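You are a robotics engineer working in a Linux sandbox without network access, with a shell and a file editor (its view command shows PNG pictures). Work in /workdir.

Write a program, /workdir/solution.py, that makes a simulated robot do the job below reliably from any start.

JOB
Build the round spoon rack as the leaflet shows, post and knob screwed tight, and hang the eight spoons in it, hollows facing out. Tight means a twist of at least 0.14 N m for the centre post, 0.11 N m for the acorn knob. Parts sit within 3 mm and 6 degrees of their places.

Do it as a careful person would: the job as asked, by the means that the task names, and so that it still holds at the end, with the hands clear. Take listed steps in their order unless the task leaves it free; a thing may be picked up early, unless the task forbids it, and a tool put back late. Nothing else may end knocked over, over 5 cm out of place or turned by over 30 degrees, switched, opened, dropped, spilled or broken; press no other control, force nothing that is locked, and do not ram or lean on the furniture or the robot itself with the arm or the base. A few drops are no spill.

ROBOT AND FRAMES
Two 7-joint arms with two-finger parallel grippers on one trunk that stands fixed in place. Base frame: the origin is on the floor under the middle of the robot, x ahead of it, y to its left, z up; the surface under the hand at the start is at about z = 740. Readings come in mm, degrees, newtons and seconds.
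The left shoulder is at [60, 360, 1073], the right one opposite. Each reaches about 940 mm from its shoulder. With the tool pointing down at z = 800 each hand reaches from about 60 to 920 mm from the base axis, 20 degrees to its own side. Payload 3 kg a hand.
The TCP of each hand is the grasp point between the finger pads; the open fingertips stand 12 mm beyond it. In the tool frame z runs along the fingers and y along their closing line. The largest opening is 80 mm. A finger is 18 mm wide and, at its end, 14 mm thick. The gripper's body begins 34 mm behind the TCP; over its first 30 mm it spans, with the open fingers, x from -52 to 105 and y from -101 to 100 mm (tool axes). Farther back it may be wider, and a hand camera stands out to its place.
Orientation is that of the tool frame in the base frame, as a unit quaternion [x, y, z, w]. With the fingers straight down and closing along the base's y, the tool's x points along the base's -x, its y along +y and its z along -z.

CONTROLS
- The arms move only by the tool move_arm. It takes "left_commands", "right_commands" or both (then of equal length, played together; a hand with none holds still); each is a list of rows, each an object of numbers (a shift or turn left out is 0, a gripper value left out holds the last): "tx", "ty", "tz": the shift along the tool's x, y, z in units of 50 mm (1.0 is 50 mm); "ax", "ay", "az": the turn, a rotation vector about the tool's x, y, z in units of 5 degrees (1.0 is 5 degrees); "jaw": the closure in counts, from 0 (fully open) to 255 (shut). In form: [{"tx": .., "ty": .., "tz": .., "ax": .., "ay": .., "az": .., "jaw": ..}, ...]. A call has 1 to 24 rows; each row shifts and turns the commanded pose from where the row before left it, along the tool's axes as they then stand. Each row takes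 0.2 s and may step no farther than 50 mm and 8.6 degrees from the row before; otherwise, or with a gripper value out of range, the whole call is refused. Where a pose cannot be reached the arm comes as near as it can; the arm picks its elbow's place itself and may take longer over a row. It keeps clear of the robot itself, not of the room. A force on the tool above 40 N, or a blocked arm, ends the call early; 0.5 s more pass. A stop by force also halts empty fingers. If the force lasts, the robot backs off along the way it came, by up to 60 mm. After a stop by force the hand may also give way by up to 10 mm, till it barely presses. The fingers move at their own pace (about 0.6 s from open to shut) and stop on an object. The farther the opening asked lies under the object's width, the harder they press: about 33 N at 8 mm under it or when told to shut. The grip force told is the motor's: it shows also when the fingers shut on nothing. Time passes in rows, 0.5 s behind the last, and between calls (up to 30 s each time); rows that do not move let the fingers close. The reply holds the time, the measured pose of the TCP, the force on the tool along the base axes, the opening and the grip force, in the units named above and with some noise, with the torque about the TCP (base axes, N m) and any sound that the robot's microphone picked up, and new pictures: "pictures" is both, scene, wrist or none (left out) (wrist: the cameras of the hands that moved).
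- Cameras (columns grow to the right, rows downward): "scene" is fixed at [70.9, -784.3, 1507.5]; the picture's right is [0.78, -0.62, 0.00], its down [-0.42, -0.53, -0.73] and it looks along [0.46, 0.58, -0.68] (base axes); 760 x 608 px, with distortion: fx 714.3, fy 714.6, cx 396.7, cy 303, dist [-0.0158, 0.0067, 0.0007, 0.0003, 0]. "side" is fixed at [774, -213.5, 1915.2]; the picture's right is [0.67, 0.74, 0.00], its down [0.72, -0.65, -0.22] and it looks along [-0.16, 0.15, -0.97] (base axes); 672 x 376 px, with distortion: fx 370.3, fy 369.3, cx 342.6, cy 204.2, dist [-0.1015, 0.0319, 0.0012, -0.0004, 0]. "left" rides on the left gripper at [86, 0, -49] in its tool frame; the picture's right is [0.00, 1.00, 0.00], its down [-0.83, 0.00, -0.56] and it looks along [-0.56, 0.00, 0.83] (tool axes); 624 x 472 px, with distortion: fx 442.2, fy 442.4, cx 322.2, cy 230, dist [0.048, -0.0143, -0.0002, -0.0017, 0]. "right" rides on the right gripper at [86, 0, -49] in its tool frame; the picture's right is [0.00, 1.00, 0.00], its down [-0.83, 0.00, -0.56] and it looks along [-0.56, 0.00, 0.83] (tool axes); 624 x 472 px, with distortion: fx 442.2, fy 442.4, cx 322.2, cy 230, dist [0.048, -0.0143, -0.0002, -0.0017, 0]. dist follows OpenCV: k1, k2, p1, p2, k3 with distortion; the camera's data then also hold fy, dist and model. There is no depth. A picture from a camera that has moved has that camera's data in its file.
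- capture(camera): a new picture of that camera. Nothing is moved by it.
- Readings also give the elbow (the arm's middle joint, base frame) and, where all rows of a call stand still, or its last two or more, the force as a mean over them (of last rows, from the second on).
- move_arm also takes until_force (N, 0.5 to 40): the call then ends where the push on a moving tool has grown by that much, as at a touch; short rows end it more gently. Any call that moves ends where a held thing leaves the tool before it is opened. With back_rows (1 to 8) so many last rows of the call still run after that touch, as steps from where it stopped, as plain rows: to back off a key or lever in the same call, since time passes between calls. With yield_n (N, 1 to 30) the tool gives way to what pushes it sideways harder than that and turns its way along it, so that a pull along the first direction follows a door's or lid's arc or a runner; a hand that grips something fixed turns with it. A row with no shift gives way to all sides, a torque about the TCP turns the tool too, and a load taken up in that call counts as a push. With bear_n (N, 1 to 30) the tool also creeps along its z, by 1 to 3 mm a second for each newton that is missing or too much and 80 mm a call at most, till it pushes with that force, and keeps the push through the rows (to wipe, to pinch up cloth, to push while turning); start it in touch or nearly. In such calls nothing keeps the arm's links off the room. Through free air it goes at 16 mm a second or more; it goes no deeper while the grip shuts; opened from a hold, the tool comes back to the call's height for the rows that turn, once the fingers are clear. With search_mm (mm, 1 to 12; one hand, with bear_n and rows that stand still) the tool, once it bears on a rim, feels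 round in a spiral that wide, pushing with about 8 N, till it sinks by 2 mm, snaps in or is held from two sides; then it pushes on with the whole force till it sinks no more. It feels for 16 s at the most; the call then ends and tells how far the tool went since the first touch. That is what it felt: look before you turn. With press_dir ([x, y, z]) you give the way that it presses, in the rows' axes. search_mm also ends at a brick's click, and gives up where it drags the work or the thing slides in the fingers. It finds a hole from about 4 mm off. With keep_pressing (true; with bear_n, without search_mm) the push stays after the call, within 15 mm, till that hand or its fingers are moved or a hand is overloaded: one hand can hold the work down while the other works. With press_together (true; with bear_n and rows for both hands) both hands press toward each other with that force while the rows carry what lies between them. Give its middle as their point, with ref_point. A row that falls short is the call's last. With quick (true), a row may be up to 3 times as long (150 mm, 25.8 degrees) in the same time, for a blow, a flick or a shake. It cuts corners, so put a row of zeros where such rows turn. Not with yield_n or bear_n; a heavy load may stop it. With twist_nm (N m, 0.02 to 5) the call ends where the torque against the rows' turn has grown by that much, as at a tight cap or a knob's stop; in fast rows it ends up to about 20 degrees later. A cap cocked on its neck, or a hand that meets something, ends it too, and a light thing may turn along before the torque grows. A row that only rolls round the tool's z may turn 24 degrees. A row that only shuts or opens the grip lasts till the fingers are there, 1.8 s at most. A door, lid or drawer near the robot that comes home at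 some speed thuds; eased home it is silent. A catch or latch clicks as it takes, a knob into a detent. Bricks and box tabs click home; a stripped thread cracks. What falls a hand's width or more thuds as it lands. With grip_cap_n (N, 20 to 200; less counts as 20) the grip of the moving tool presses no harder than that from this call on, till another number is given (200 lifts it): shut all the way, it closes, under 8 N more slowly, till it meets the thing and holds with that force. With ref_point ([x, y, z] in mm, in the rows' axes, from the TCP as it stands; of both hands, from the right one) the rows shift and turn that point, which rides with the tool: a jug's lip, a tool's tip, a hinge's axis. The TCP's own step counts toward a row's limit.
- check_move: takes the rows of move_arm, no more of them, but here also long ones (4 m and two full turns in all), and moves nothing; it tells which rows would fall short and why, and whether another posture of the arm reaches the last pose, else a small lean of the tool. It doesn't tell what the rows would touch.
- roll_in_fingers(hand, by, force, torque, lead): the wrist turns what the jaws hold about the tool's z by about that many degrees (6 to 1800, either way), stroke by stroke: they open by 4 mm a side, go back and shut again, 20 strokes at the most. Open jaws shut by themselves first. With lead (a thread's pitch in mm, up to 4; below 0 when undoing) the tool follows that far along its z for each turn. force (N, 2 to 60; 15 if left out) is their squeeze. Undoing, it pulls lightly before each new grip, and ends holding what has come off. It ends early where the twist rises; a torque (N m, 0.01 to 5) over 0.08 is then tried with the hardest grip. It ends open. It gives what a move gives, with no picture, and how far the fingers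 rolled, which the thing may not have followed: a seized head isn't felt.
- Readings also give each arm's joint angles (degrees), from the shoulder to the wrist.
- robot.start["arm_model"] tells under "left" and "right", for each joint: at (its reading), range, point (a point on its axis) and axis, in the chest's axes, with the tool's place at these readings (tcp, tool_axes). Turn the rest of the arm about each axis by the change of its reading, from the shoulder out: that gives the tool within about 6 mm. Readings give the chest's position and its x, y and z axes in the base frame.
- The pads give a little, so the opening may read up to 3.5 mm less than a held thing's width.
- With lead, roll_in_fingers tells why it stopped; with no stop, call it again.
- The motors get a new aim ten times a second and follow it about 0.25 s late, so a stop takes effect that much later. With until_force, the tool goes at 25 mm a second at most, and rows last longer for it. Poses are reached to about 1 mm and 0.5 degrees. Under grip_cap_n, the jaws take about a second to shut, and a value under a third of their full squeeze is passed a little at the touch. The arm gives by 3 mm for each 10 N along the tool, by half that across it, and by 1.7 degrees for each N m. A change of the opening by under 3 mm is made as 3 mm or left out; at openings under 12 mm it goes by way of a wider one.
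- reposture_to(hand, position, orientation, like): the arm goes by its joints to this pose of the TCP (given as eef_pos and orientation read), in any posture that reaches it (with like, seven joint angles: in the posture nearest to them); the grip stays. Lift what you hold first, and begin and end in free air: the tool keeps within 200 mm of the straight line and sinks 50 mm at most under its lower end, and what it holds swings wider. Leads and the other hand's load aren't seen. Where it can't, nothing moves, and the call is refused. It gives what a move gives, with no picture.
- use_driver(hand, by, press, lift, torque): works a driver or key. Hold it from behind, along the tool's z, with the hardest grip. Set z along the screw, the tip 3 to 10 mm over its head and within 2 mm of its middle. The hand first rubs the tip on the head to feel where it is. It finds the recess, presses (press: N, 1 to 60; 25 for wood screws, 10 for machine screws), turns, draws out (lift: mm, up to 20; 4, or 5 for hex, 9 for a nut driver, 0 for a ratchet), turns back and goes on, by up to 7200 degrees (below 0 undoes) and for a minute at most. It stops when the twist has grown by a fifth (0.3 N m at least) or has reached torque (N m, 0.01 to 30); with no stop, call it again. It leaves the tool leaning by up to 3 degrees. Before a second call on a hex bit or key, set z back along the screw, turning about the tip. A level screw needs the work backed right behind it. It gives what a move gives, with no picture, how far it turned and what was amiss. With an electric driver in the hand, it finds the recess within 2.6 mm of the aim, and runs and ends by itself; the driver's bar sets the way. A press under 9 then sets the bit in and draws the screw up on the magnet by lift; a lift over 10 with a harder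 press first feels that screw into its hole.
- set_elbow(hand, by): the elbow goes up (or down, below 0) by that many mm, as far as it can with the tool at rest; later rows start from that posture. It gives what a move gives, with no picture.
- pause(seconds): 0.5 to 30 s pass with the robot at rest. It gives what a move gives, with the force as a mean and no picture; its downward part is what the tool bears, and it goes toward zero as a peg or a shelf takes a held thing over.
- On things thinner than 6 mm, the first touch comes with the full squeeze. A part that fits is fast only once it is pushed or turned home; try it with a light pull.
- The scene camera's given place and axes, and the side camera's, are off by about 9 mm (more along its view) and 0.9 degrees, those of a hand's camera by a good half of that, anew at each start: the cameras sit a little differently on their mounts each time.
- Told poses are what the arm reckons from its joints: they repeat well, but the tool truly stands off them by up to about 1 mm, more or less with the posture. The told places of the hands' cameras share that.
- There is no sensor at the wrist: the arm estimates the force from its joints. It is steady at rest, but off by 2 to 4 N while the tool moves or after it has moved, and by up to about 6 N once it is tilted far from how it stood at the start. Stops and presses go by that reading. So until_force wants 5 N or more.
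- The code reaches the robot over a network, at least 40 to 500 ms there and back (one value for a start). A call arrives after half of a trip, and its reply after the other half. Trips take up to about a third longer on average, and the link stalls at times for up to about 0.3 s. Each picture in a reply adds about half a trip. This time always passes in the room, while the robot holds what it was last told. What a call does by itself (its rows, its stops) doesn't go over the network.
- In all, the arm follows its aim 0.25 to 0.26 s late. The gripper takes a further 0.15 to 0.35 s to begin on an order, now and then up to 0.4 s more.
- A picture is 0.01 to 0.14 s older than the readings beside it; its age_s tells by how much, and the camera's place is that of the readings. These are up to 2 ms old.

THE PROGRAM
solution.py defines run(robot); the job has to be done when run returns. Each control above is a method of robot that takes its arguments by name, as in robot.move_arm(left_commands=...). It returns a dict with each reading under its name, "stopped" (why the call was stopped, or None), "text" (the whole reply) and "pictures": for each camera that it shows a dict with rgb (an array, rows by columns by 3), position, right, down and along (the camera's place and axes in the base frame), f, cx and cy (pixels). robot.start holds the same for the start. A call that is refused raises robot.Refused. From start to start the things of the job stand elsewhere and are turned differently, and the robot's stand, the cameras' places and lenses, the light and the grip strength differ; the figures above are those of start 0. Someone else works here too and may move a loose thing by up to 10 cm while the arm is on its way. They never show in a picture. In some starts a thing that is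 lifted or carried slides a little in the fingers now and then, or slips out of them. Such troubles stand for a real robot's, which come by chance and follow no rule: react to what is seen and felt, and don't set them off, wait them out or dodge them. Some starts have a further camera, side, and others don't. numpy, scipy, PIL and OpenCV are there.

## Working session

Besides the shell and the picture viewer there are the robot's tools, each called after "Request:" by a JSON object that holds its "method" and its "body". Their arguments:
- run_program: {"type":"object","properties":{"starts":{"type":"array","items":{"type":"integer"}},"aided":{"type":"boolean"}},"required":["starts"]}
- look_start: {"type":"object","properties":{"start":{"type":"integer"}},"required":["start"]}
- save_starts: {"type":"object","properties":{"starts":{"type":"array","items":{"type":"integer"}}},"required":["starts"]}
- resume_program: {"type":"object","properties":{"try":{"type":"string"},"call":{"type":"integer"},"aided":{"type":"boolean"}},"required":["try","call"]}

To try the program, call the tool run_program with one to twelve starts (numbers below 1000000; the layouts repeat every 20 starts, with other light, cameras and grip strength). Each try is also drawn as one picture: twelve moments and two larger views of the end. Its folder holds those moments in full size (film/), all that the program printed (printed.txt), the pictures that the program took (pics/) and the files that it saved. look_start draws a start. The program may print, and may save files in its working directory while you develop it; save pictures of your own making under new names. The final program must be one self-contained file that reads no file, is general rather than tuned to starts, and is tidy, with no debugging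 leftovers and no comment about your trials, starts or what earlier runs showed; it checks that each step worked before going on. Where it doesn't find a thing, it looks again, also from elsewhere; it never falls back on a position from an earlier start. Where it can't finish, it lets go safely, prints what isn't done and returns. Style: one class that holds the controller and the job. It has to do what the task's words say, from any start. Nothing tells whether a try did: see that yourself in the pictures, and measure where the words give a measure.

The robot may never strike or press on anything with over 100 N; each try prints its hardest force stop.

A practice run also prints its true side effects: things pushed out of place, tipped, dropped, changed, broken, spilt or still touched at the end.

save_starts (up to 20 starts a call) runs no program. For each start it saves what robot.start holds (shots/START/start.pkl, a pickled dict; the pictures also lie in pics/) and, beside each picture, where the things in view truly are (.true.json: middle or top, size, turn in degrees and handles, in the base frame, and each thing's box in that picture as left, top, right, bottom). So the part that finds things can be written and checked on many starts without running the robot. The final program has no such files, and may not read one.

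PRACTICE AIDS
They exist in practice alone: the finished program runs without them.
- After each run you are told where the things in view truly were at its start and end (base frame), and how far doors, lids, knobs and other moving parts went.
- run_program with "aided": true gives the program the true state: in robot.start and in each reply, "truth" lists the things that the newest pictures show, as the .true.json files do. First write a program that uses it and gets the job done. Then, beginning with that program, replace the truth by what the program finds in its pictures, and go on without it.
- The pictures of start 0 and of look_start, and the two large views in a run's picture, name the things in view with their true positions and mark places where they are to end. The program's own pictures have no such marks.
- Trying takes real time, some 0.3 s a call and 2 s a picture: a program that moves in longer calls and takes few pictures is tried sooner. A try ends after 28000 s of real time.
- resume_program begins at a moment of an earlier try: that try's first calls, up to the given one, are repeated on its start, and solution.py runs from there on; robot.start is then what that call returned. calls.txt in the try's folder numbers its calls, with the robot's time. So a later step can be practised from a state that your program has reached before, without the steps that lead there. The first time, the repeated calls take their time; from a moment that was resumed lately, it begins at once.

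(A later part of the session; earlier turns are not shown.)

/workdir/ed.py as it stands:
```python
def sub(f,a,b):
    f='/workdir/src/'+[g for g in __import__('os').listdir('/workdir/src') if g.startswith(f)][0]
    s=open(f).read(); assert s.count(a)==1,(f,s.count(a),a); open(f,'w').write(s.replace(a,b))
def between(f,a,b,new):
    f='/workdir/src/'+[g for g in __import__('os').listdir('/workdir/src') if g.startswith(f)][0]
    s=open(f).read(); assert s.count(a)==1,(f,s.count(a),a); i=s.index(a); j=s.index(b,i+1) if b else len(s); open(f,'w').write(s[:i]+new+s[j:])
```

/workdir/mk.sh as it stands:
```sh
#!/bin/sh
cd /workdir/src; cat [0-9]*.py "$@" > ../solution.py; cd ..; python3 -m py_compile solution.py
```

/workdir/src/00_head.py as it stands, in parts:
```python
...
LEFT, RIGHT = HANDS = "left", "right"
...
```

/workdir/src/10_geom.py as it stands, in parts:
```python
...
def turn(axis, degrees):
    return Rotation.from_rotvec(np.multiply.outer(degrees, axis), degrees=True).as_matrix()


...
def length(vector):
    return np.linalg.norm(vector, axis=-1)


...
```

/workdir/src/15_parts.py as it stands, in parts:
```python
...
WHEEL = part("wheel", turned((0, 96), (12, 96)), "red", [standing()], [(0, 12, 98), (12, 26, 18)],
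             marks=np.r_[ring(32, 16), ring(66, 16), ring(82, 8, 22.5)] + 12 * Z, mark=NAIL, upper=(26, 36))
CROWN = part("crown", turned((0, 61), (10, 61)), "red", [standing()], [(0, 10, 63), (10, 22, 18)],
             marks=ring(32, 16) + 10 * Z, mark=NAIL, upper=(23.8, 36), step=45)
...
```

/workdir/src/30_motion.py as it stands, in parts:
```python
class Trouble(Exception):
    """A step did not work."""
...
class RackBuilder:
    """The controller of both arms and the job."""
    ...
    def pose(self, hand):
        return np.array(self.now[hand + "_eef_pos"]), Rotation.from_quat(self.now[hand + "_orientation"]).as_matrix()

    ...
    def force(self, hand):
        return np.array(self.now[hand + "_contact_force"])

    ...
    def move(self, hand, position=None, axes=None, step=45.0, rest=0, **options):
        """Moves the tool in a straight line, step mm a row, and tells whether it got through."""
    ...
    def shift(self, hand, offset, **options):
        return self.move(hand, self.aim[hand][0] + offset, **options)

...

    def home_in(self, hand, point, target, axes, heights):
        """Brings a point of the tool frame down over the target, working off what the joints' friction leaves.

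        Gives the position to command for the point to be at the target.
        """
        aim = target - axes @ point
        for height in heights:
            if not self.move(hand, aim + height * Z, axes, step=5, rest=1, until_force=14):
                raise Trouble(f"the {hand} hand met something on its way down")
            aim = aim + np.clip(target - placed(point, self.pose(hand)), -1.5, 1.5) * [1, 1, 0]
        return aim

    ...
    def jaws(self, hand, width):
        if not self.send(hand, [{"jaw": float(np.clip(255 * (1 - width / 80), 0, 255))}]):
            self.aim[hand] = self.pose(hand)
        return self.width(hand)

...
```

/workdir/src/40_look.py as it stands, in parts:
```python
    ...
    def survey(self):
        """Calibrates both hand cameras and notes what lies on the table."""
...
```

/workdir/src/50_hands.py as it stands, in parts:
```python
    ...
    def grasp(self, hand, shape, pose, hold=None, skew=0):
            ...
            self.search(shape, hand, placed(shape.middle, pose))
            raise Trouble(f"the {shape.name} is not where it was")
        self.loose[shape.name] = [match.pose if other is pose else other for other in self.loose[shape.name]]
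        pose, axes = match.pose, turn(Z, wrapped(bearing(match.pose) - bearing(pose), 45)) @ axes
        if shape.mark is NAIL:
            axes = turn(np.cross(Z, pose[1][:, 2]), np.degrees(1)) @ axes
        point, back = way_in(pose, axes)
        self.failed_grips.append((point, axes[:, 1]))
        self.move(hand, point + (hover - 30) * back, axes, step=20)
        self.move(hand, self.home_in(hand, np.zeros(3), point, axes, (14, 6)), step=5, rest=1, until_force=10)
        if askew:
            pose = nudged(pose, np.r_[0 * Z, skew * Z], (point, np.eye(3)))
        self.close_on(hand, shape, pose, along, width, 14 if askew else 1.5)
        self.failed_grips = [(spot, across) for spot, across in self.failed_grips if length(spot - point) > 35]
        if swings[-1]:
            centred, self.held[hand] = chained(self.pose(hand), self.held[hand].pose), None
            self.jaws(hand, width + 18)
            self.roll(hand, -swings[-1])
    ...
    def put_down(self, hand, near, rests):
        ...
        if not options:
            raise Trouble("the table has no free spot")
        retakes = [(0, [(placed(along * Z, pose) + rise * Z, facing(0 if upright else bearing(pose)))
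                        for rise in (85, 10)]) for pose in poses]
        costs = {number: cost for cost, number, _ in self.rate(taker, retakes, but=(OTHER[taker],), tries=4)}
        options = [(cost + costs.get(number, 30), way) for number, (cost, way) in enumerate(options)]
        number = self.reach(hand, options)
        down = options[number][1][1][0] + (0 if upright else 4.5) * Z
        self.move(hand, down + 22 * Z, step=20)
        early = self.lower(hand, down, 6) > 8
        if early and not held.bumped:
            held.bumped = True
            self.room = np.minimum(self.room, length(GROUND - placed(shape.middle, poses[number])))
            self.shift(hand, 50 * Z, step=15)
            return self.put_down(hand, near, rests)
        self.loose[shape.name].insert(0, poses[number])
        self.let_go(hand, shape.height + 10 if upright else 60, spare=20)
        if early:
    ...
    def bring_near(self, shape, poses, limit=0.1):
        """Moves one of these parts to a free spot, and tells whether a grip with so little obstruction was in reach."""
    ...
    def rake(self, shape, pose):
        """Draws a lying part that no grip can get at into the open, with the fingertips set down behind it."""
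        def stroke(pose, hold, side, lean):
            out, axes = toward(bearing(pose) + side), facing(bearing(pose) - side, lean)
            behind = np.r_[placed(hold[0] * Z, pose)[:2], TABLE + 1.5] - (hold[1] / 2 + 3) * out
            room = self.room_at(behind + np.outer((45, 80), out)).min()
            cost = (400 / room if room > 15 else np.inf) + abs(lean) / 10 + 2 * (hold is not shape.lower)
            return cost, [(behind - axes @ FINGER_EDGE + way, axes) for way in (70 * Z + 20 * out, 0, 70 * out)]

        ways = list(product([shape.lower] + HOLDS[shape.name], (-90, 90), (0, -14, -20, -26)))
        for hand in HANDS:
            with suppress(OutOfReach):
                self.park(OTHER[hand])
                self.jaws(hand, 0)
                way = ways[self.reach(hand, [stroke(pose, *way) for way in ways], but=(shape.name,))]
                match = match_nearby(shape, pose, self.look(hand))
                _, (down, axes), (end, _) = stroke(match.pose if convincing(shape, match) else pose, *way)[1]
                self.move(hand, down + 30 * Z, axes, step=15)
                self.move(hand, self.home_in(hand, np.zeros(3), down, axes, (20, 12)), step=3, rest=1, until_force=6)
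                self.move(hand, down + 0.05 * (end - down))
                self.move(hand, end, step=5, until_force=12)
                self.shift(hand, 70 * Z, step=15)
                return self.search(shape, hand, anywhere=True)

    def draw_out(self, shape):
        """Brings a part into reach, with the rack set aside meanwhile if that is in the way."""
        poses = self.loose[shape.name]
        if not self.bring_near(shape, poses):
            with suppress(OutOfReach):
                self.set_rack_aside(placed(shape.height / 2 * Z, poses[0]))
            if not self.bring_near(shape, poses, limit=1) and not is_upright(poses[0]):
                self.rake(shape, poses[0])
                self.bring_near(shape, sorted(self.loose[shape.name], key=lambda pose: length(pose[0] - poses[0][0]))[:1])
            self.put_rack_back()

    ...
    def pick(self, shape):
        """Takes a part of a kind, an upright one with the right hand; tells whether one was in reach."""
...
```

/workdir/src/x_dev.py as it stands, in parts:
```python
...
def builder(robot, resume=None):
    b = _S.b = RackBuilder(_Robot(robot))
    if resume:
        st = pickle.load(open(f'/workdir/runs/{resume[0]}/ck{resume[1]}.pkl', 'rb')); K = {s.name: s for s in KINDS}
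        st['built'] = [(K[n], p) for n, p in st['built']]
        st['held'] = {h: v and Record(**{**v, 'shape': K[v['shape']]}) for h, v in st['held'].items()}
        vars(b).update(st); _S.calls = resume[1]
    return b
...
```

```bash
cd /workdir && python3 - <<'E'
exec(open('ed.py').read())
sub('50',"""        self.move(hand, point + (hover - 30) * back, axes, step=20)
""","""        self.approach(hand, point + (hover - 30) * back, axes)
""")
sub('50',"""        self.move(hand, down + 22 * Z, step=20)
""","""        self.move(hand, down + 22 * Z, step=5, until_force=14)
""")
sub('50',"""                self.move(hand, down + 30 * Z, axes, step=15)
                self.move(hand, self.home_in(hand, np.zeros(3), down, axes, (20, 12)), step=3, rest=1, until_force=6)
""","""                self.move(hand, self.home_in(hand, np.zeros(3), down, axes, (25, 12)), step=3, rest=1, until_force=6)
""")
sub('50',"""                self.bring_near(shape, sorted(self.loose[shape.name], key=lambda pose: length(pose[0] - poses[0][0]))[:1])
""","""                self.bring_near(shape, self.loose[shape.name])
""")
sub('30','''    def home_in(self''','''    def approach(self, hand, position, axes):
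        """Moves the tool slowly through what should be free air."""
        if not self.move(hand, position, axes, step=5, rest=1, until_force=14):
            raise Trouble(f"the {hand} hand met something on its way down")

    def home_in(self''')
sub('30','''            if not self.move(hand, aim + height * Z, axes, step=5, rest=1, until_force=14):
                raise Trouble(f"the {hand} hand met something on its way down")
''','''            self.approach(hand, aim + height * Z, axes)
''')
E
cat > src/x9.py <<'E'
def run(robot):
    b = builder(robot); b.survey(); rng = np.random.default_rng(int(abs(b.mount[RIGHT][0]) * 1000))
    plain = RackBuilder.close_on
    class Done(Exception): pass
    def test(self, hand, shape, pose, along, width, spare=1.5):
        p0, a0 = self.aim[hand]; events = 0; ws = []
        for i in range(130):
            off = np.r_[rng.normal(0, 0.4, 2), rng.uniform(-1.5, 2.5)]; yaw = rng.normal(0, 0.5) + 45 * ((i // 20) % 3 - 1); two = i % 3 == 0
            self.move(hand, p0 + off, a0 @ turn(Z, yaw))
            if two: self.jaws(hand, width + 1)
            w = self.jaws(hand, 0); ws.append(w)
            if self.now['stopped'] or length(self.force(hand)) > 12:
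                print('EVENT', shape.name, i, off, round(yaw, 1), two, w, self.force(hand), (self.now['stopped'] or '')[50:90]); events += 1
            self.jaws(hand, width + 18)
            if w < 20: break
        print(shape.name, i, 'events', events, min(ws), max(ws))
        self.shift(hand, 80 * Z); raise Done
    RackBuilder.close_on = test
    for shape in (WHEEL, CROWN):
        for _ in range(2):
            try: b.pick(shape)
            except Done: break
            except Trouble as e: print(e)
    raise SystemExit('test over')
E
sed -i "s/    raise SystemExit('test over')//" src/x9.py; ./mk.sh x_dev.py x9.py
```

```text
(no output)
```

Request:
{"method": "run_program", "body": {"starts": [54,41,42,43,46,48], "aided": true}}

```text
start 54: the program ran to its end; ended at 1256 s after 939 calls; force stops 0; side effects: none; picture: runs/063_start54/film.png
truly, at the start (base frame, mm): spoon rack foot middle [622.0, -95.0, 819.0], turned -7.0 degrees; large spoon wheel middle [657.0, -296.0, 753.0], turned -80.0 degrees; small crown wheel middle [516.0, -606.0, 751.0], turned -50.0 degrees; boxwood spindle middle [433.0, -231.0, 784.0], turned -90.0 degrees; boxwood spindle middle [434.0, -273.0, 784.0], turned -90.0 degrees; boxwood spindle middle [434.0, -315.0, 784.0], turned -90.0 degrees; boxwood spindle middle [434.0, -357.0, 784.0], turned -90.0 degrees; boxwood spindle middle [477.0, -231.0, 784.0], turned -90.0 degrees; boxwood spindle middle [478.0, -273.0, 784.0], turned -90.0 degrees; boxwood spindle middle [478.0, -315.0, 784.0], turned -90.0 degrees; boxwood spindle middle [478.0, -357.0, 784.0], turned -90.0 degrees; boxwood spoon middle [501.0, 289.0, 756.0], turned -94.0 degrees; boxwood spoon middle [497.0, 231.0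, 756.0], turned -94.0 degrees; boxwood spoon middle [493.0, 173.0, 756.0], turned -94.0 degrees; boxwood spoon middle [490.0, 115.0, 756.0], turned -94.0 degrees; boxwood spoon middle [691.0, 239.0, 756.0], turned -91.0 degrees
truly, at the end (base frame, mm): spoon rack foot middle [622.0, -95.0, 819.0], turned -7.0 degrees; large spoon wheel middle [622.0, -356.0, 753.0], turned -81.0 degrees; small crown wheel middle [516.0, -605.0, 751.0], turned -50.0 degrees; boxwood spindle middle [433.0, -231.0, 784.0], turned -90.0 degrees; boxwood spindle middle [434.0, -273.0, 784.0], turned -90.0 degrees; boxwood spindle middle [434.0, -315.0, 784.0], turned -90.0 degrees; boxwood spindle middle [434.0, -357.0, 784.0], turned -90.0 degrees; boxwood spindle middle [477.0, -231.0, 784.0], turned -90.0 degrees; boxwood spindle middle [478.0, -273.0, 784.0], turned -90.0 degrees; boxwood spindle middle [478.0, -315.0, 784.0], turned -90.0 degrees; boxwood spindle middle [478.0, -357.0, 784.0], turned -90.0 degrees; boxwood spoon middle [501.0, 289.0, 756.0], turned -94.0 degrees; boxwood spoon middle [497.0, 231.0, 756.0], turned -94.0 degrees; boxwood spoon middle [493.0, 173.0, 756.0], turned -94.0 degrees; boxwood spoon middle [490.0, 115.0, 756.0], turned -94.0 degrees; boxwood spoon middle [691.0, 239.0, 756.0], turned -91.0 degrees
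the wheel is not where it was
wheel 129 events 0 33.1 33.5
crown 129 events 0 32.9 32.9

start 41: the program ran to its end; ended at 1181 s after 931 calls; force stops 1, the hardest at 40 N; side effects: none; picture: runs/063_start41/film.png
truly, at the start (base frame, mm): spoon rack foot middle [470.0, -24.0, 819.0], turned -86.0 degrees; large spoon wheel middle [524.0, -319.0, 753.0], turned 176.0 degrees; small crown wheel middle [364.0, -527.0, 751.0], turned 109.0 degrees; boxwood spindle middle [301.0, -222.0, 784.0], turned -93.0 degrees; boxwood spindle middle [299.0, -264.0, 784.0], turned -93.0 degrees; boxwood spindle middle [297.0, -306.0, 784.0], turned -93.0 degrees; boxwood spindle middle [295.0, -348.0, 784.0], turned -93.0 degrees; boxwood spindle middle [345.0, -224.0, 784.0], turned -93.0 degrees; boxwood spindle middle [343.0, -266.0, 784.0], turned -93.0 degrees; boxwood spindle middle [341.0, -308.0, 784.0], turned -93.0 degrees; boxwood spindle middle [339.0, -350.0, 784.0], turned -93.0 degrees; boxwood spoon middle [360.0, 290.0, 756.0], turned -88.0 degrees; boxwood spoon middle [361.0, 232.0, 756.0], turned -88.0 degrees; boxwood spoon middle [363.0, 175.0, 756.0], turned -88.0 degrees; boxwood spoon middle [365.0, 117.0, 756.0], turned -88.0 degrees; boxwood spoon middle [565.0, 310.0, 756.0], turned -96.0 degrees
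truly, at the end (base frame, mm): spoon rack foot middle [470.0, -24.0, 819.0], turned -86.0 degrees; large spoon wheel middle [523.0, -320.0, 753.0], turned 177.0 degrees; small crown wheel middle [365.0, -528.0, 751.0], turned 110.0 degrees; boxwood spindle middle [301.0, -222.0, 784.0], turned -93.0 degrees; boxwood spindle middle [299.0, -264.0, 784.0], turned -93.0 degrees; boxwood spindle middle [297.0, -306.0, 784.0], turned -93.0 degrees; boxwood spindle middle [295.0, -348.0, 784.0], turned -93.0 degrees; boxwood spindle middle [345.0, -224.0, 784.0], turned -93.0 degrees; boxwood spindle middle [343.0, -266.0, 784.0], turned -93.0 degrees; boxwood spindle middle [341.0, -308.0, 784.0], turned -93.0 degrees; boxwood spindle middle [339.0, -350.0, 784.0], turned -93.0 degrees; boxwood spoon middle [360.0, 290.0, 756.0], turned -88.0 degrees; boxwood spoon middle [361.0, 232.0, 756.0], turned -88.0 degrees; boxwood spoon middle [363.0, 175.0, 756.0], turned -88.0 degrees; boxwood spoon middle [365.0, 117.0, 756.0], turned -88.0 degrees; boxwood spoon middle [565.0, 310.0, 756.0], turned -96.0 degrees
EVENT wheel 5 [-0.2 -0.5  0.4] -44.8 False 33.2 [-1.1 -0.5 -0.4] ol passed its limit at 40 N (the reading
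wheel 129 events 1 33.2 33.2
crown 129 events 0 32.9 32.9

start 42: the program ran to its end; ended at 1165 s after 936 calls; force stops 1, the hardest at 40 N; side effects: none; picture: runs/063_start42/film.png
truly, at the start (base frame, mm): spoon rack foot middle [483.0, -96.0, 819.0], turned 69.0 degrees; large spoon wheel middle [519.0, -311.0, 753.0], turned -90.0 degrees; small crown wheel middle [459.0, -504.0, 751.0], turned -105.0 degrees; boxwood spindle middle [320.0, -229.0, 784.0], turned -81.0 degrees; boxwood spindle middle [327.0, -271.0, 784.0], turned -81.0 degrees; boxwood spindle middle [333.0, -312.0, 784.0], turned -81.0 degrees; boxwood spindle middle [340.0, -354.0, 784.0], turned -81.0 degrees; boxwood spindle middle [364.0, -222.0, 784.0], turned -81.0 degrees; boxwood spindle middle [370.0, -264.0, 784.0], turned -81.0 degrees; boxwood spindle middle [377.0, -305.0, 784.0], turned -81.0 degrees; boxwood spindle middle [383.0, -347.0, 784.0], turned -81.0 degrees; boxwood spoon middle [367.0, 342.0, 756.0], turned -102.0 degrees; boxwood spoon middle [355.0, 285.0, 756.0], turned -102.0 degrees; boxwood spoon middle [343.0, 228.0, 756.0], turned -102.0 degrees; boxwood spoon middle [331.0, 171.0, 756.0], turned -102.0 degrees; boxwood spoon middle [584.0, 327.0, 756.0], turned -88.0 degrees
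truly, at the end (base frame, mm): spoon rack foot middle [483.0, -96.0, 819.0], turned 69.0 degrees; large spoon wheel middle [518.0, -311.0, 753.0], turned -91.0 degrees; small crown wheel middle [401.0, -463.0, 751.0], turned -105.0 degrees; boxwood spindle middle [320.0, -229.0, 784.0], turned -81.0 degrees; boxwood spindle middle [327.0, -271.0, 784.0], turned -81.0 degrees; boxwood spindle middle [333.0, -312.0, 784.0], turned -81.0 degrees; boxwood spindle middle [340.0, -354.0, 784.0], turned -81.0 degrees; boxwood spindle middle [364.0, -222.0, 784.0], turned -81.0 degrees; boxwood spindle middle [370.0, -264.0, 784.0], turned -81.0 degrees; boxwood spindle middle [377.0, -305.0, 784.0], turned -81.0 degrees; boxwood spindle middle [383.0, -347.0, 784.0], turned -81.0 degrees; boxwood spoon middle [367.0, 342.0, 756.0], turned -102.0 degrees; boxwood spoon middle [355.0, 285.0, 756.0], turned -102.0 degrees; boxwood spoon middle [343.0, 228.0, 756.0], turned -102.0 degrees; boxwood spoon middle [331.0, 171.0, 756.0], turned -102.0 degrees; boxwood spoon middle [584.0, 327.0, 756.0], turned -88.0 degrees
EVENT wheel 66 [-0.  -0.5  0.4] -44.5 True 33.1 [-0.8  0.3 -0.2] ol passed its limit at 40 N (the reading
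wheel 129 events 1 33.1 33.4
the crown is not where it was
crown 129 events 0 33.1 33.1

start 43: the program ran to its end; ended at 1133 s after 933 calls; force stops 0; side effects: none; picture: runs/063_start43/film.png
truly, at the start (base frame, mm): spoon rack foot middle [657.0, -112.0, 819.0], turned 20.0 degrees; large spoon wheel middle [734.0, -339.0, 753.0], turned -89.0 degrees; small crown wheel middle [499.0, -542.0, 751.0], turned -122.0 degrees; boxwood spindle middle [453.0, -224.0, 784.0], turned -101.0 degrees; boxwood spindle middle [446.0, -265.0, 784.0], turned -101.0 degrees; boxwood spindle middle [438.0, -306.0, 784.0], turned -101.0 degrees; boxwood spindle middle [430.0, -348.0, 784.0], turned -101.0 degrees; boxwood spindle middle [497.0, -232.0, 784.0], turned -101.0 degrees; boxwood spindle middle [489.0, -273.0, 784.0], turned -101.0 degrees; boxwood spindle middle [481.0, -315.0, 784.0], turned -101.0 degrees; boxwood spindle middle [474.0, -356.0, 784.0], turned -101.0 degrees; boxwood spoon middle [489.0, 322.0, 756.0], turned -81.0 degrees; boxwood spoon middle [498.0, 265.0, 756.0], turned -81.0 degrees; boxwood spoon middle [507.0, 208.0, 756.0], turned -81.0 degrees; boxwood spoon middle [516.0, 150.0, 756.0], turned -81.0 degrees; boxwood spoon middle [705.0, 276.0, 756.0], turned -94.0 degrees
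truly, at the end (base frame, mm): spoon rack foot middle [657.0, -112.0, 819.0], turned 20.0 degrees; large spoon wheel middle [732.0, -341.0, 753.0], turned -89.0 degrees; small crown wheel middle [499.0, -543.0, 751.0], turned -122.0 degrees; boxwood spindle middle [453.0, -224.0, 784.0], turned -101.0 degrees; boxwood spindle middle [446.0, -265.0, 784.0], turned -101.0 degrees; boxwood spindle middle [438.0, -306.0, 784.0], turned -101.0 degrees; boxwood spindle middle [430.0, -348.0, 784.0], turned -101.0 degrees; boxwood spindle middle [497.0, -232.0, 784.0], turned -101.0 degrees; boxwood spindle middle [489.0, -273.0, 784.0], turned -101.0 degrees; boxwood spindle middle [481.0, -315.0, 784.0], turned -101.0 degrees; boxwood spindle middle [474.0, -356.0, 784.0], turned -101.0 degrees; boxwood spoon middle [489.0, 322.0, 756.0], turned -81.0 degrees; boxwood spoon middle [498.0, 265.0, 756.0], turned -81.0 degrees; boxwood spoon middle [507.0, 208.0, 756.0], turned -81.0 degrees; boxwood spoon middle [516.0, 150.0, 756.0], turned -81.0 degrees; boxwood spoon middle [705.0, 276.0, 756.0], turned -94.0 degrees
wheel 129 events 0 33.2 33.2
crown 129 events 0 32.8 33.0

start 46: the program ran to its end; ended at 1119 s after 933 calls; force stops 1, the hardest at 40 N; side effects: none; picture: runs/063_start46/film.png
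truly, at the start (base frame, mm): spoon rack foot middle [553.0, -174.0, 819.0], turned 5.0 degrees; large spoon wheel middle [642.0, -373.0, 753.0], turned -87.0 degrees; small crown wheel middle [472.0, -562.0, 751.0], turned -87.0 degrees; boxwood spindle middle [371.0, -187.0, 784.0], turned -91.0 degrees; boxwood spindle middle [371.0, -229.0, 784.0], turned -91.0 degrees; boxwood spindle middle [370.0, -271.0, 784.0], turned -91.0 degrees; boxwood spindle middle [369.0, -313.0, 784.0], turned -91.0 degrees; boxwood spindle middle [415.0, -187.0, 784.0], turned -91.0 degrees; boxwood spindle middle [415.0, -229.0, 784.0], turned -91.0 degrees; boxwood spindle middle [414.0, -271.0, 784.0], turned -91.0 degrees; boxwood spindle middle [413.0, -313.0, 784.0], turned -91.0 degrees; boxwood spoon middle [465.0, 276.0, 756.0], turned -92.0 degrees; boxwood spoon middle [463.0, 218.0, 756.0], turned -92.0 degrees; boxwood spoon middle [461.0, 160.0, 756.0], turned -92.0 degrees; boxwood spoon middle [460.0, 102.0, 756.0], turned -92.0 degrees; boxwood spoon middle [650.0, 262.0, 756.0], turned -95.0 degrees
truly, at the end (base frame, mm): spoon rack foot middle [553.0, -174.0, 819.0], turned 5.0 degrees; large spoon wheel middle [643.0, -371.0, 753.0], turned -86.0 degrees; small crown wheel middle [472.0, -562.0, 751.0], turned -87.0 degrees; boxwood spindle middle [371.0, -187.0, 784.0], turned -91.0 degrees; boxwood spindle middle [371.0, -229.0, 784.0], turned -91.0 degrees; boxwood spindle middle [370.0, -271.0, 784.0], turned -91.0 degrees; boxwood spindle middle [369.0, -313.0, 784.0], turned -91.0 degrees; boxwood spindle middle [415.0, -187.0, 784.0], turned -91.0 degrees; boxwood spindle middle [415.0, -229.0, 784.0], turned -91.0 degrees; boxwood spindle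 middle [414.0, -271.0, 784.0], turned -91.0 degrees; boxwood spindle middle [413.0, -313.0, 784.0], turned -91.0 degrees; boxwood spoon middle [465.0, 276.0, 756.0], turned -92.0 degrees; boxwood spoon middle [463.0, 218.0, 756.0], turned -92.0 degrees; boxwood spoon middle [461.0, 160.0, 756.0], turned -92.0 degrees; boxwood spoon middle [460.0, 102.0, 756.0], turned -92.0 degrees; boxwood spoon middle [645.0, 204.0, 756.0], turned -95.0 degrees
EVENT wheel 27 [ 0.5 -0.5 -0. ] 0.4 True 33.1 [ 0.2 -1.1  0. ] ol passed its limit at 40 N (the reading
wheel 129 events 1 33.1 33.2
crown 129 events 0 32.9 33.0

start 48: the program ran to its end; ended at 1485 s after 933 calls; force stops 0; side effects: none; picture: runs/063_start48/film.png
truly, at the start (base frame, mm): spoon rack foot middle [622.0, -39.0, 819.0], turned -109.0 degrees; large spoon wheel middle [609.0, -308.0, 753.0], turned -89.0 degrees; small crown wheel middle [467.0, -556.0, 751.0], turned -28.0 degrees; boxwood spindle middle [404.0, -218.0, 784.0], turned -88.0 degrees; boxwood spindle middle [406.0, -260.0, 784.0], turned -88.0 degrees; boxwood spindle middle [407.0, -302.0, 784.0], turned -88.0 degrees; boxwood spindle middle [408.0, -344.0, 784.0], turned -88.0 degrees; boxwood spindle middle [448.0, -216.0, 784.0], turned -88.0 degrees; boxwood spindle middle [450.0, -258.0, 784.0], turned -88.0 degrees; boxwood spindle middle [451.0, -300.0, 784.0], turned -88.0 degrees; boxwood spindle middle [452.0, -342.0, 784.0], turned -88.0 degrees; boxwood spoon middle [435.0, 267.0, 756.0], turned -82.0 degrees; boxwood spoon middle [443.0, 210.0, 756.0], turned -82.0 degrees; boxwood spoon middle [452.0, 152.0, 756.0], turned -82.0 degrees; boxwood spoon middle [460.0, 95.0, 756.0], turned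 -82.0 degrees; boxwood spoon middle [703.0, 292.0, 756.0], turned -105.0 degrees
truly, at the end (base frame, mm): spoon rack foot middle [622.0, -39.0, 819.0], turned -109.0 degrees; large spoon wheel middle [609.0, -308.0, 753.0], turned -89.0 degrees; small crown wheel middle [467.0, -557.0, 751.0], turned -27.0 degrees; boxwood spindle middle [404.0, -218.0, 784.0], turned -88.0 degrees; boxwood spindle middle [406.0, -260.0, 784.0], turned -88.0 degrees; boxwood spindle middle [407.0, -302.0, 784.0], turned -88.0 degrees; boxwood spindle middle [408.0, -344.0, 784.0], turned -88.0 degrees; boxwood spindle middle [448.0, -216.0, 784.0], turned -88.0 degrees; boxwood spindle middle [450.0, -258.0, 784.0], turned -88.0 degrees; boxwood spindle middle [451.0, -300.0, 784.0], turned -88.0 degrees; boxwood spindle middle [452.0, -342.0, 784.0], turned -88.0 degrees; boxwood spoon middle [435.0, 267.0, 756.0], turned -82.0 degrees; boxwood spoon middle [443.0, 210.0, 756.0], turned -82.0 degrees; boxwood spoon middle [452.0, 152.0, 756.0], turned -82.0 degrees; boxwood spoon middle [460.0, 95.0, 756.0], turned -82.0 degrees; boxwood spoon middle [703.0, 292.0, 756.0], turned -105.0 degrees
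wheel 129 events 0 32.9 33.3
crown 129 events 0 32.9 32.9
```

```bash
cd /workdir && ls && ls src old && cat final.sh && wc -l src/*.py && cat src/15_parts.py
```

```text
__pycache__
ba0.py
bench.py
dry.py
ed.py
endv.py
final.sh
hov.pkl
hov.py
lay.py
lg.sh
lib1.py
lib2.py
mk.sh
mkstate.py
mont.py
montage.py
o0.txt
o1.txt
off.py
old
pics
pk.py
pv.py
rect.py
runs
shots
solution.py
spots.py
src
start0
t.py
t2.py
t3.py
t4.py
t5.py
t_yaw.py
tools.py
top.txt
tr.py
v
old:
e1.py
e10.py
e2.py
e3.py
e4.py
e5.py
e6.py
e7.py
e8.py
e9.py
kin.py
lib0.py
r2.py
solution_054.py
solution_058.py
src_036
src_038b
src_044
src_047
src_048
src_051
src_052
src_053
src_054
src_058

src:
00_head.py
10_geom.py
15_parts.py
20_vision.py
30_motion.py
40_look.py
50_hands.py
60_job.py
x1.py
x2.py
x3.py
x4.py
x5.py
x6.py
x7.py
x8.py
x9.py
x_common.py
x_dev.py
x_survey.py
z_run.py
#!/bin/sh
cd /workdir/src; cat [0-9]*.py z_run.py | grep -v '^ *log(' > ../solution.py; cd ..; python3 -m py_compile solution.py
    32 src/00_head.py
   155 src/10_geom.py
   131 src/15_parts.py
   402 src/20_vision.py
   268 src/30_motion.py
   227 src/40_look.py
   348 src/50_hands.py
   438 src/60_job.py
     8 src/x1.py
    27 src/x2.py
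     2 src/x3.py
    19 src/x4.py
    34 src/x5.py
     4 src/x6.py
     3 src/x7.py
     6 src/x8.py
    24 src/x9.py
    23 src/x_common.py
   103 src/x_dev.py
    17 src/x_survey.py
     4 src/z_run.py
  2275 total


# ---------------------------------------------------------------- the parts, each with z along its axis

def turned(*profile):
    """Convex pieces of a turned part from (height, radius) pairs."""
    rings = [ring(radius, 48 if radius > 20 else 24) + height * Z for height, radius in profile]
    return [np.r_[low, high] for low, high in zip(rings, rings[1:])]


def brick(xs, ys, zs):
    return np.array(list(product(xs, ys, zs)), float)


def standing(headings=(0,)):
    return [(TABLE, turn(Z, heading)) for heading in headings]


def lying(height, headings=(0,), dip=0.0, roll=0.0):
    return [(TABLE + height, turn(Z, heading) @ turn(Y, 90 + dip) @ turn(Z, roll)) for heading in headings]


def part(name, pieces, shade, rests, bulk=(), count=1, marks=(), mark=None, upper=None, lower=None, step=1):
    """A kind of part.

    rests are the ways in which it may lie on the table, and bulk the cylinders (from, to, radius) that
    cover it. marks are small spots of another hue; mark gives the way the hue differs and their radius.
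    upper and lower tell where (place on its axis, width) it is held when upright and when lying.
    It fits its place again after each turn by step.
    """
    points = np.concatenate(pieces)
    spread = length(points[:, :2])
    return Record(name=name, pieces=pieces, shade=shade, rests=rests, bulk=bulk, count=count,
                  marks=np.reshape(marks, (-1, 3)), mark=mark, upper=upper, lower=lower, step=step,
                  middle=np.average(points, 0, spread ** 2), radius=spread.max(), height=points[:, 2].max())


TRAY, WHEEL_HEIGHT, STUD_LENGTH = 17.5, 125.0, 34.0
NAIL, DIAMOND = (-1, 2.2), (1, 2.1)
HALF_SPINDLE = [(0, 2.5), (1.5, 3.5), (10, 3.5), (10, 6.6), (13, 6.6), (15.5, 4.8), (18, 5.9), (21.5, 4.4), (29, 6.4),
                (34, 4.8), (36.8, 6.9)]
BOWL = np.concatenate([ring(1, 32) @ np.array([[0, 18, 0], [0, 0, 27.5], [0, 0, 0]]) * size + [depth, 0, 128.5]
                       for depth, size in ((3, 1), (0, 0.96), (-4, 0.78), (-7, 0.4))])

FOOT = part("foot", turned((0, 65), (8, 65), (14, 50), (26, 21), (36, 11), (68, 17.5), (98, 10), (111, 9), (120, 22),
                           (125, 22), (125, 3.9), (157, 3.9), (159, 2.7)),
            "solid", [standing()], [(0, 30, 65), (30, 159, 22)])
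WHEEL = part("wheel", turned((0, 96), (12, 96)), "red", [standing()], [(0, 12, 98), (12, 26, 18)],
             marks=np.r_[ring(32, 16), ring(66, 16), ring(82, 8, 22.5)] + 12 * Z, mark=NAIL, upper=(26, 36))
CROWN = part("crown", turned((0, 61), (10, 61)), "red", [standing()], [(0, 10, 63), (10, 22, 18)],
             marks=ring(32, 16) + 10 * Z, mark=NAIL, upper=(23.8, 36), step=45)
POST = part("post", turned((0, 14), (10, 14), (15, 10.8), (21, 13), (27, 10.8), (32, 14), (42, 14),
                           (42, 3.7), (69, 3.7), (72, 2.2)),
            "wood", [lying(14, range(0, 360, 10)), standing()], [(0, 72, 14)], upper=(43, 28), lower=(6, 28))
KNOB = part("knob", turned((0, 14), (14, 14), (17.5, 8.5), (23, 11.3), (27, 12), (31, 10.3), (40, 2)),
            "wood", [lying(16, range(0, 360, 15), dip=8), standing()], [(0, 40, 14)], upper=(16, 28), lower=(3, 28))
SPINDLE = part("spindle", turned(*HALF_SPINDLE, *[(76 - z, r) for z, r in HALF_SPINDLE[::-1]]),
               "pale", [lying(6.5, range(-120, 60, 6)), standing()], [(0, 76, 6.5)], 8, upper=(66, 13), lower=(18, 13))
# A spoon's origin is the end of its handle, and its hollow faces along x.
SPOON = part("spoon", [brick((-2.7, 2.7), (-5.4, 5.4), (0.8, 102)), brick((-4.2, 4.2), (-8.8, 8.8), (92, 97)), BOWL],
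             "pale", [lying(TRAY, range(0, 360, 5), roll=180)], [(0, 100, 7), (105, 156, 18)], 8,
             [(3, 0, z) for z in (26, 38, 50, 62)], DIAMOND, upper=(133.5, 36), lower=(70, 11), step=360)
# The ways (height of the origin, axes) in which a spoon lies on a tray or on the table, with its hollow up or
# down, and a spindle on the table, on the block or on the mounted wheel.
ON_WHEEL = lying(WHEEL_HEIGHT + 18.5, range(0, 180, 6))
BEDS = {"spoon": lying(TRAY, roll=180) + lying(2.7, dip=-2.7, roll=180) + lying(3.5),
        "spindle": lying(6.5) + lying(22.5) + ON_WHEEL[:1]}
# Further places (on the axis, width) by which a lying part can be drawn out of a narrow spot.
HOLDS = {"spoon": [(15, 11), (128, 36)], "spindle": [(38, 13), (58, 13)], "post": [(36, 28)], "knob": []}
BLOCK = part("block", [brick((-82, 82), (-40, 40), (0, 16))], "wood", [standing(range(0, 180, 6))], [(0, 16, 42)])
LEAFLET_EDGE = part("leaflet", [brick((0, 40), (-213, 213), (0, 1))], "solid", [standing(range(-40, 41, 3))])

# The nails that show once the crown is on.
CAGE = part("cage", WHEEL.pieces, "red", [], marks=np.r_[CROWN.marks + 68 * Z, WHEEL.marks[16:]], mark=NAIL)

KINDS = WHEEL, CROWN, FOOT, BLOCK, SPOON, POST, KNOB, SPINDLE

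BLOCK_HOLES = brick((-63, -21, 21, 63), (-22, 22), (6,))
# How far from the rack's axis a thing has to lie for a hand to get down to it beside the wheel.
HAND_ROOM = 205.0
TENON, HANDLE, THREAD, RIM = 10.0, 92.0, 8.0, 2.5
# The pitch of each thread and the angle through which it runs to its stop.
THREADS = {"post": (2.0, 1440.0), "knob": (1.25, 2160.0)}
FIRST_STROKE, TWIST = 260.0, 15.0
# Where the parts belong, in the frame of the wheel on its foot.
SEATS = {"foot": [(-WHEEL_HEIGHT * Z, np.eye(3))], "wheel": [(0 * Z, np.eye(3))], "post": [(26 * Z, np.eye(3))],
         "crown": [(68 * Z, np.eye(3))], "knob": [(90 * Z, np.eye(3))],
         "spindle": [(spoke + (12 - TENON) * Z, np.eye(3)) for spoke in ring(50, 8, 22.5)],
         "spoon": [(spoke + (12 - HANDLE) * Z, turn(Z, heading_of(spoke))) for spoke in ring(82, 8)]}
# Level discs (height over the wheel's seat, radius) that hide from a camera what the rack hides.
RACK_DISCS = (-90, 25), (-60, 20), (-30, 20), (0, 100), (12, 100), (45, 90), (80, 85)
# Where a spoon may be brought before it goes over its slot, in the frame of its seat, best first.
GATES = np.array([[45, 0, HANDLE + 40], [0, 0, HANDLE + 70], [45, 0, HANDLE + 20]])
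# How the hand may lean to take a lying part; a part that is to be passed on leaves room for less.
PASSING_LEANS, MOVING_LEANS = (0, -12, 10, -24), (0, 14, -14, 28, -26, 40, 48, 62)
# A part has entered its place once no more than this share of the way in is left.
ENTERED = 0.72
# The spots around a measured place at which a part is tried, in turn.
TRIALS = np.r_[np.zeros((2, 3)), ring(1.3, 2), ring(1.3, 2, 90), ring(2.0, 4, 45)]


def solids_of(shape, pose):
    return [box(placed((low + high) / 2 * Z, pose), [45 * (shape is BLOCK), 0, (high - low) / 2], pose[1], radius)
            for low, high, radius in shape.bulk]


def balls_of(shape, pose):
    return [(*placed(spoke + z * Z, pose), min(radius, 18)) for low, high, radius in shape.bulk
            for z in np.linspace(low + 6, high - 6, 1 + int((high - low) / 18))
            for spoke in (ring(radius - 18, 16) if radius > 18 else np.zeros((1, 3)))]


def holds_of(shape, pose):
    """The ways (hold, skew of the jaws) to take a part that is only to be moved, best first."""
    if is_upright(pose):
        return [(shape.upper, 0)]
    holds = [shape.lower] + HOLDS[shape.name]
    by_ends = [((shape.height / 2, shape.height), 90)] * (shape is POST or shape is SPINDLE)
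    return [(hold, 0) for hold in holds] + by_ends + [(hold, skew) for skew in (22, -22, 42, -42) for hold in holds]


def opening_for(width, skew):
    return min(80, width + (11 if width < 20 else 18) + 18 * bool(skew))


def is_upright(pose):
    return pose[1][2, 2] > 0.8


def bearing(pose):
    return heading_of(pose[1][:, 0 if is_upright(pose) else 2])
```

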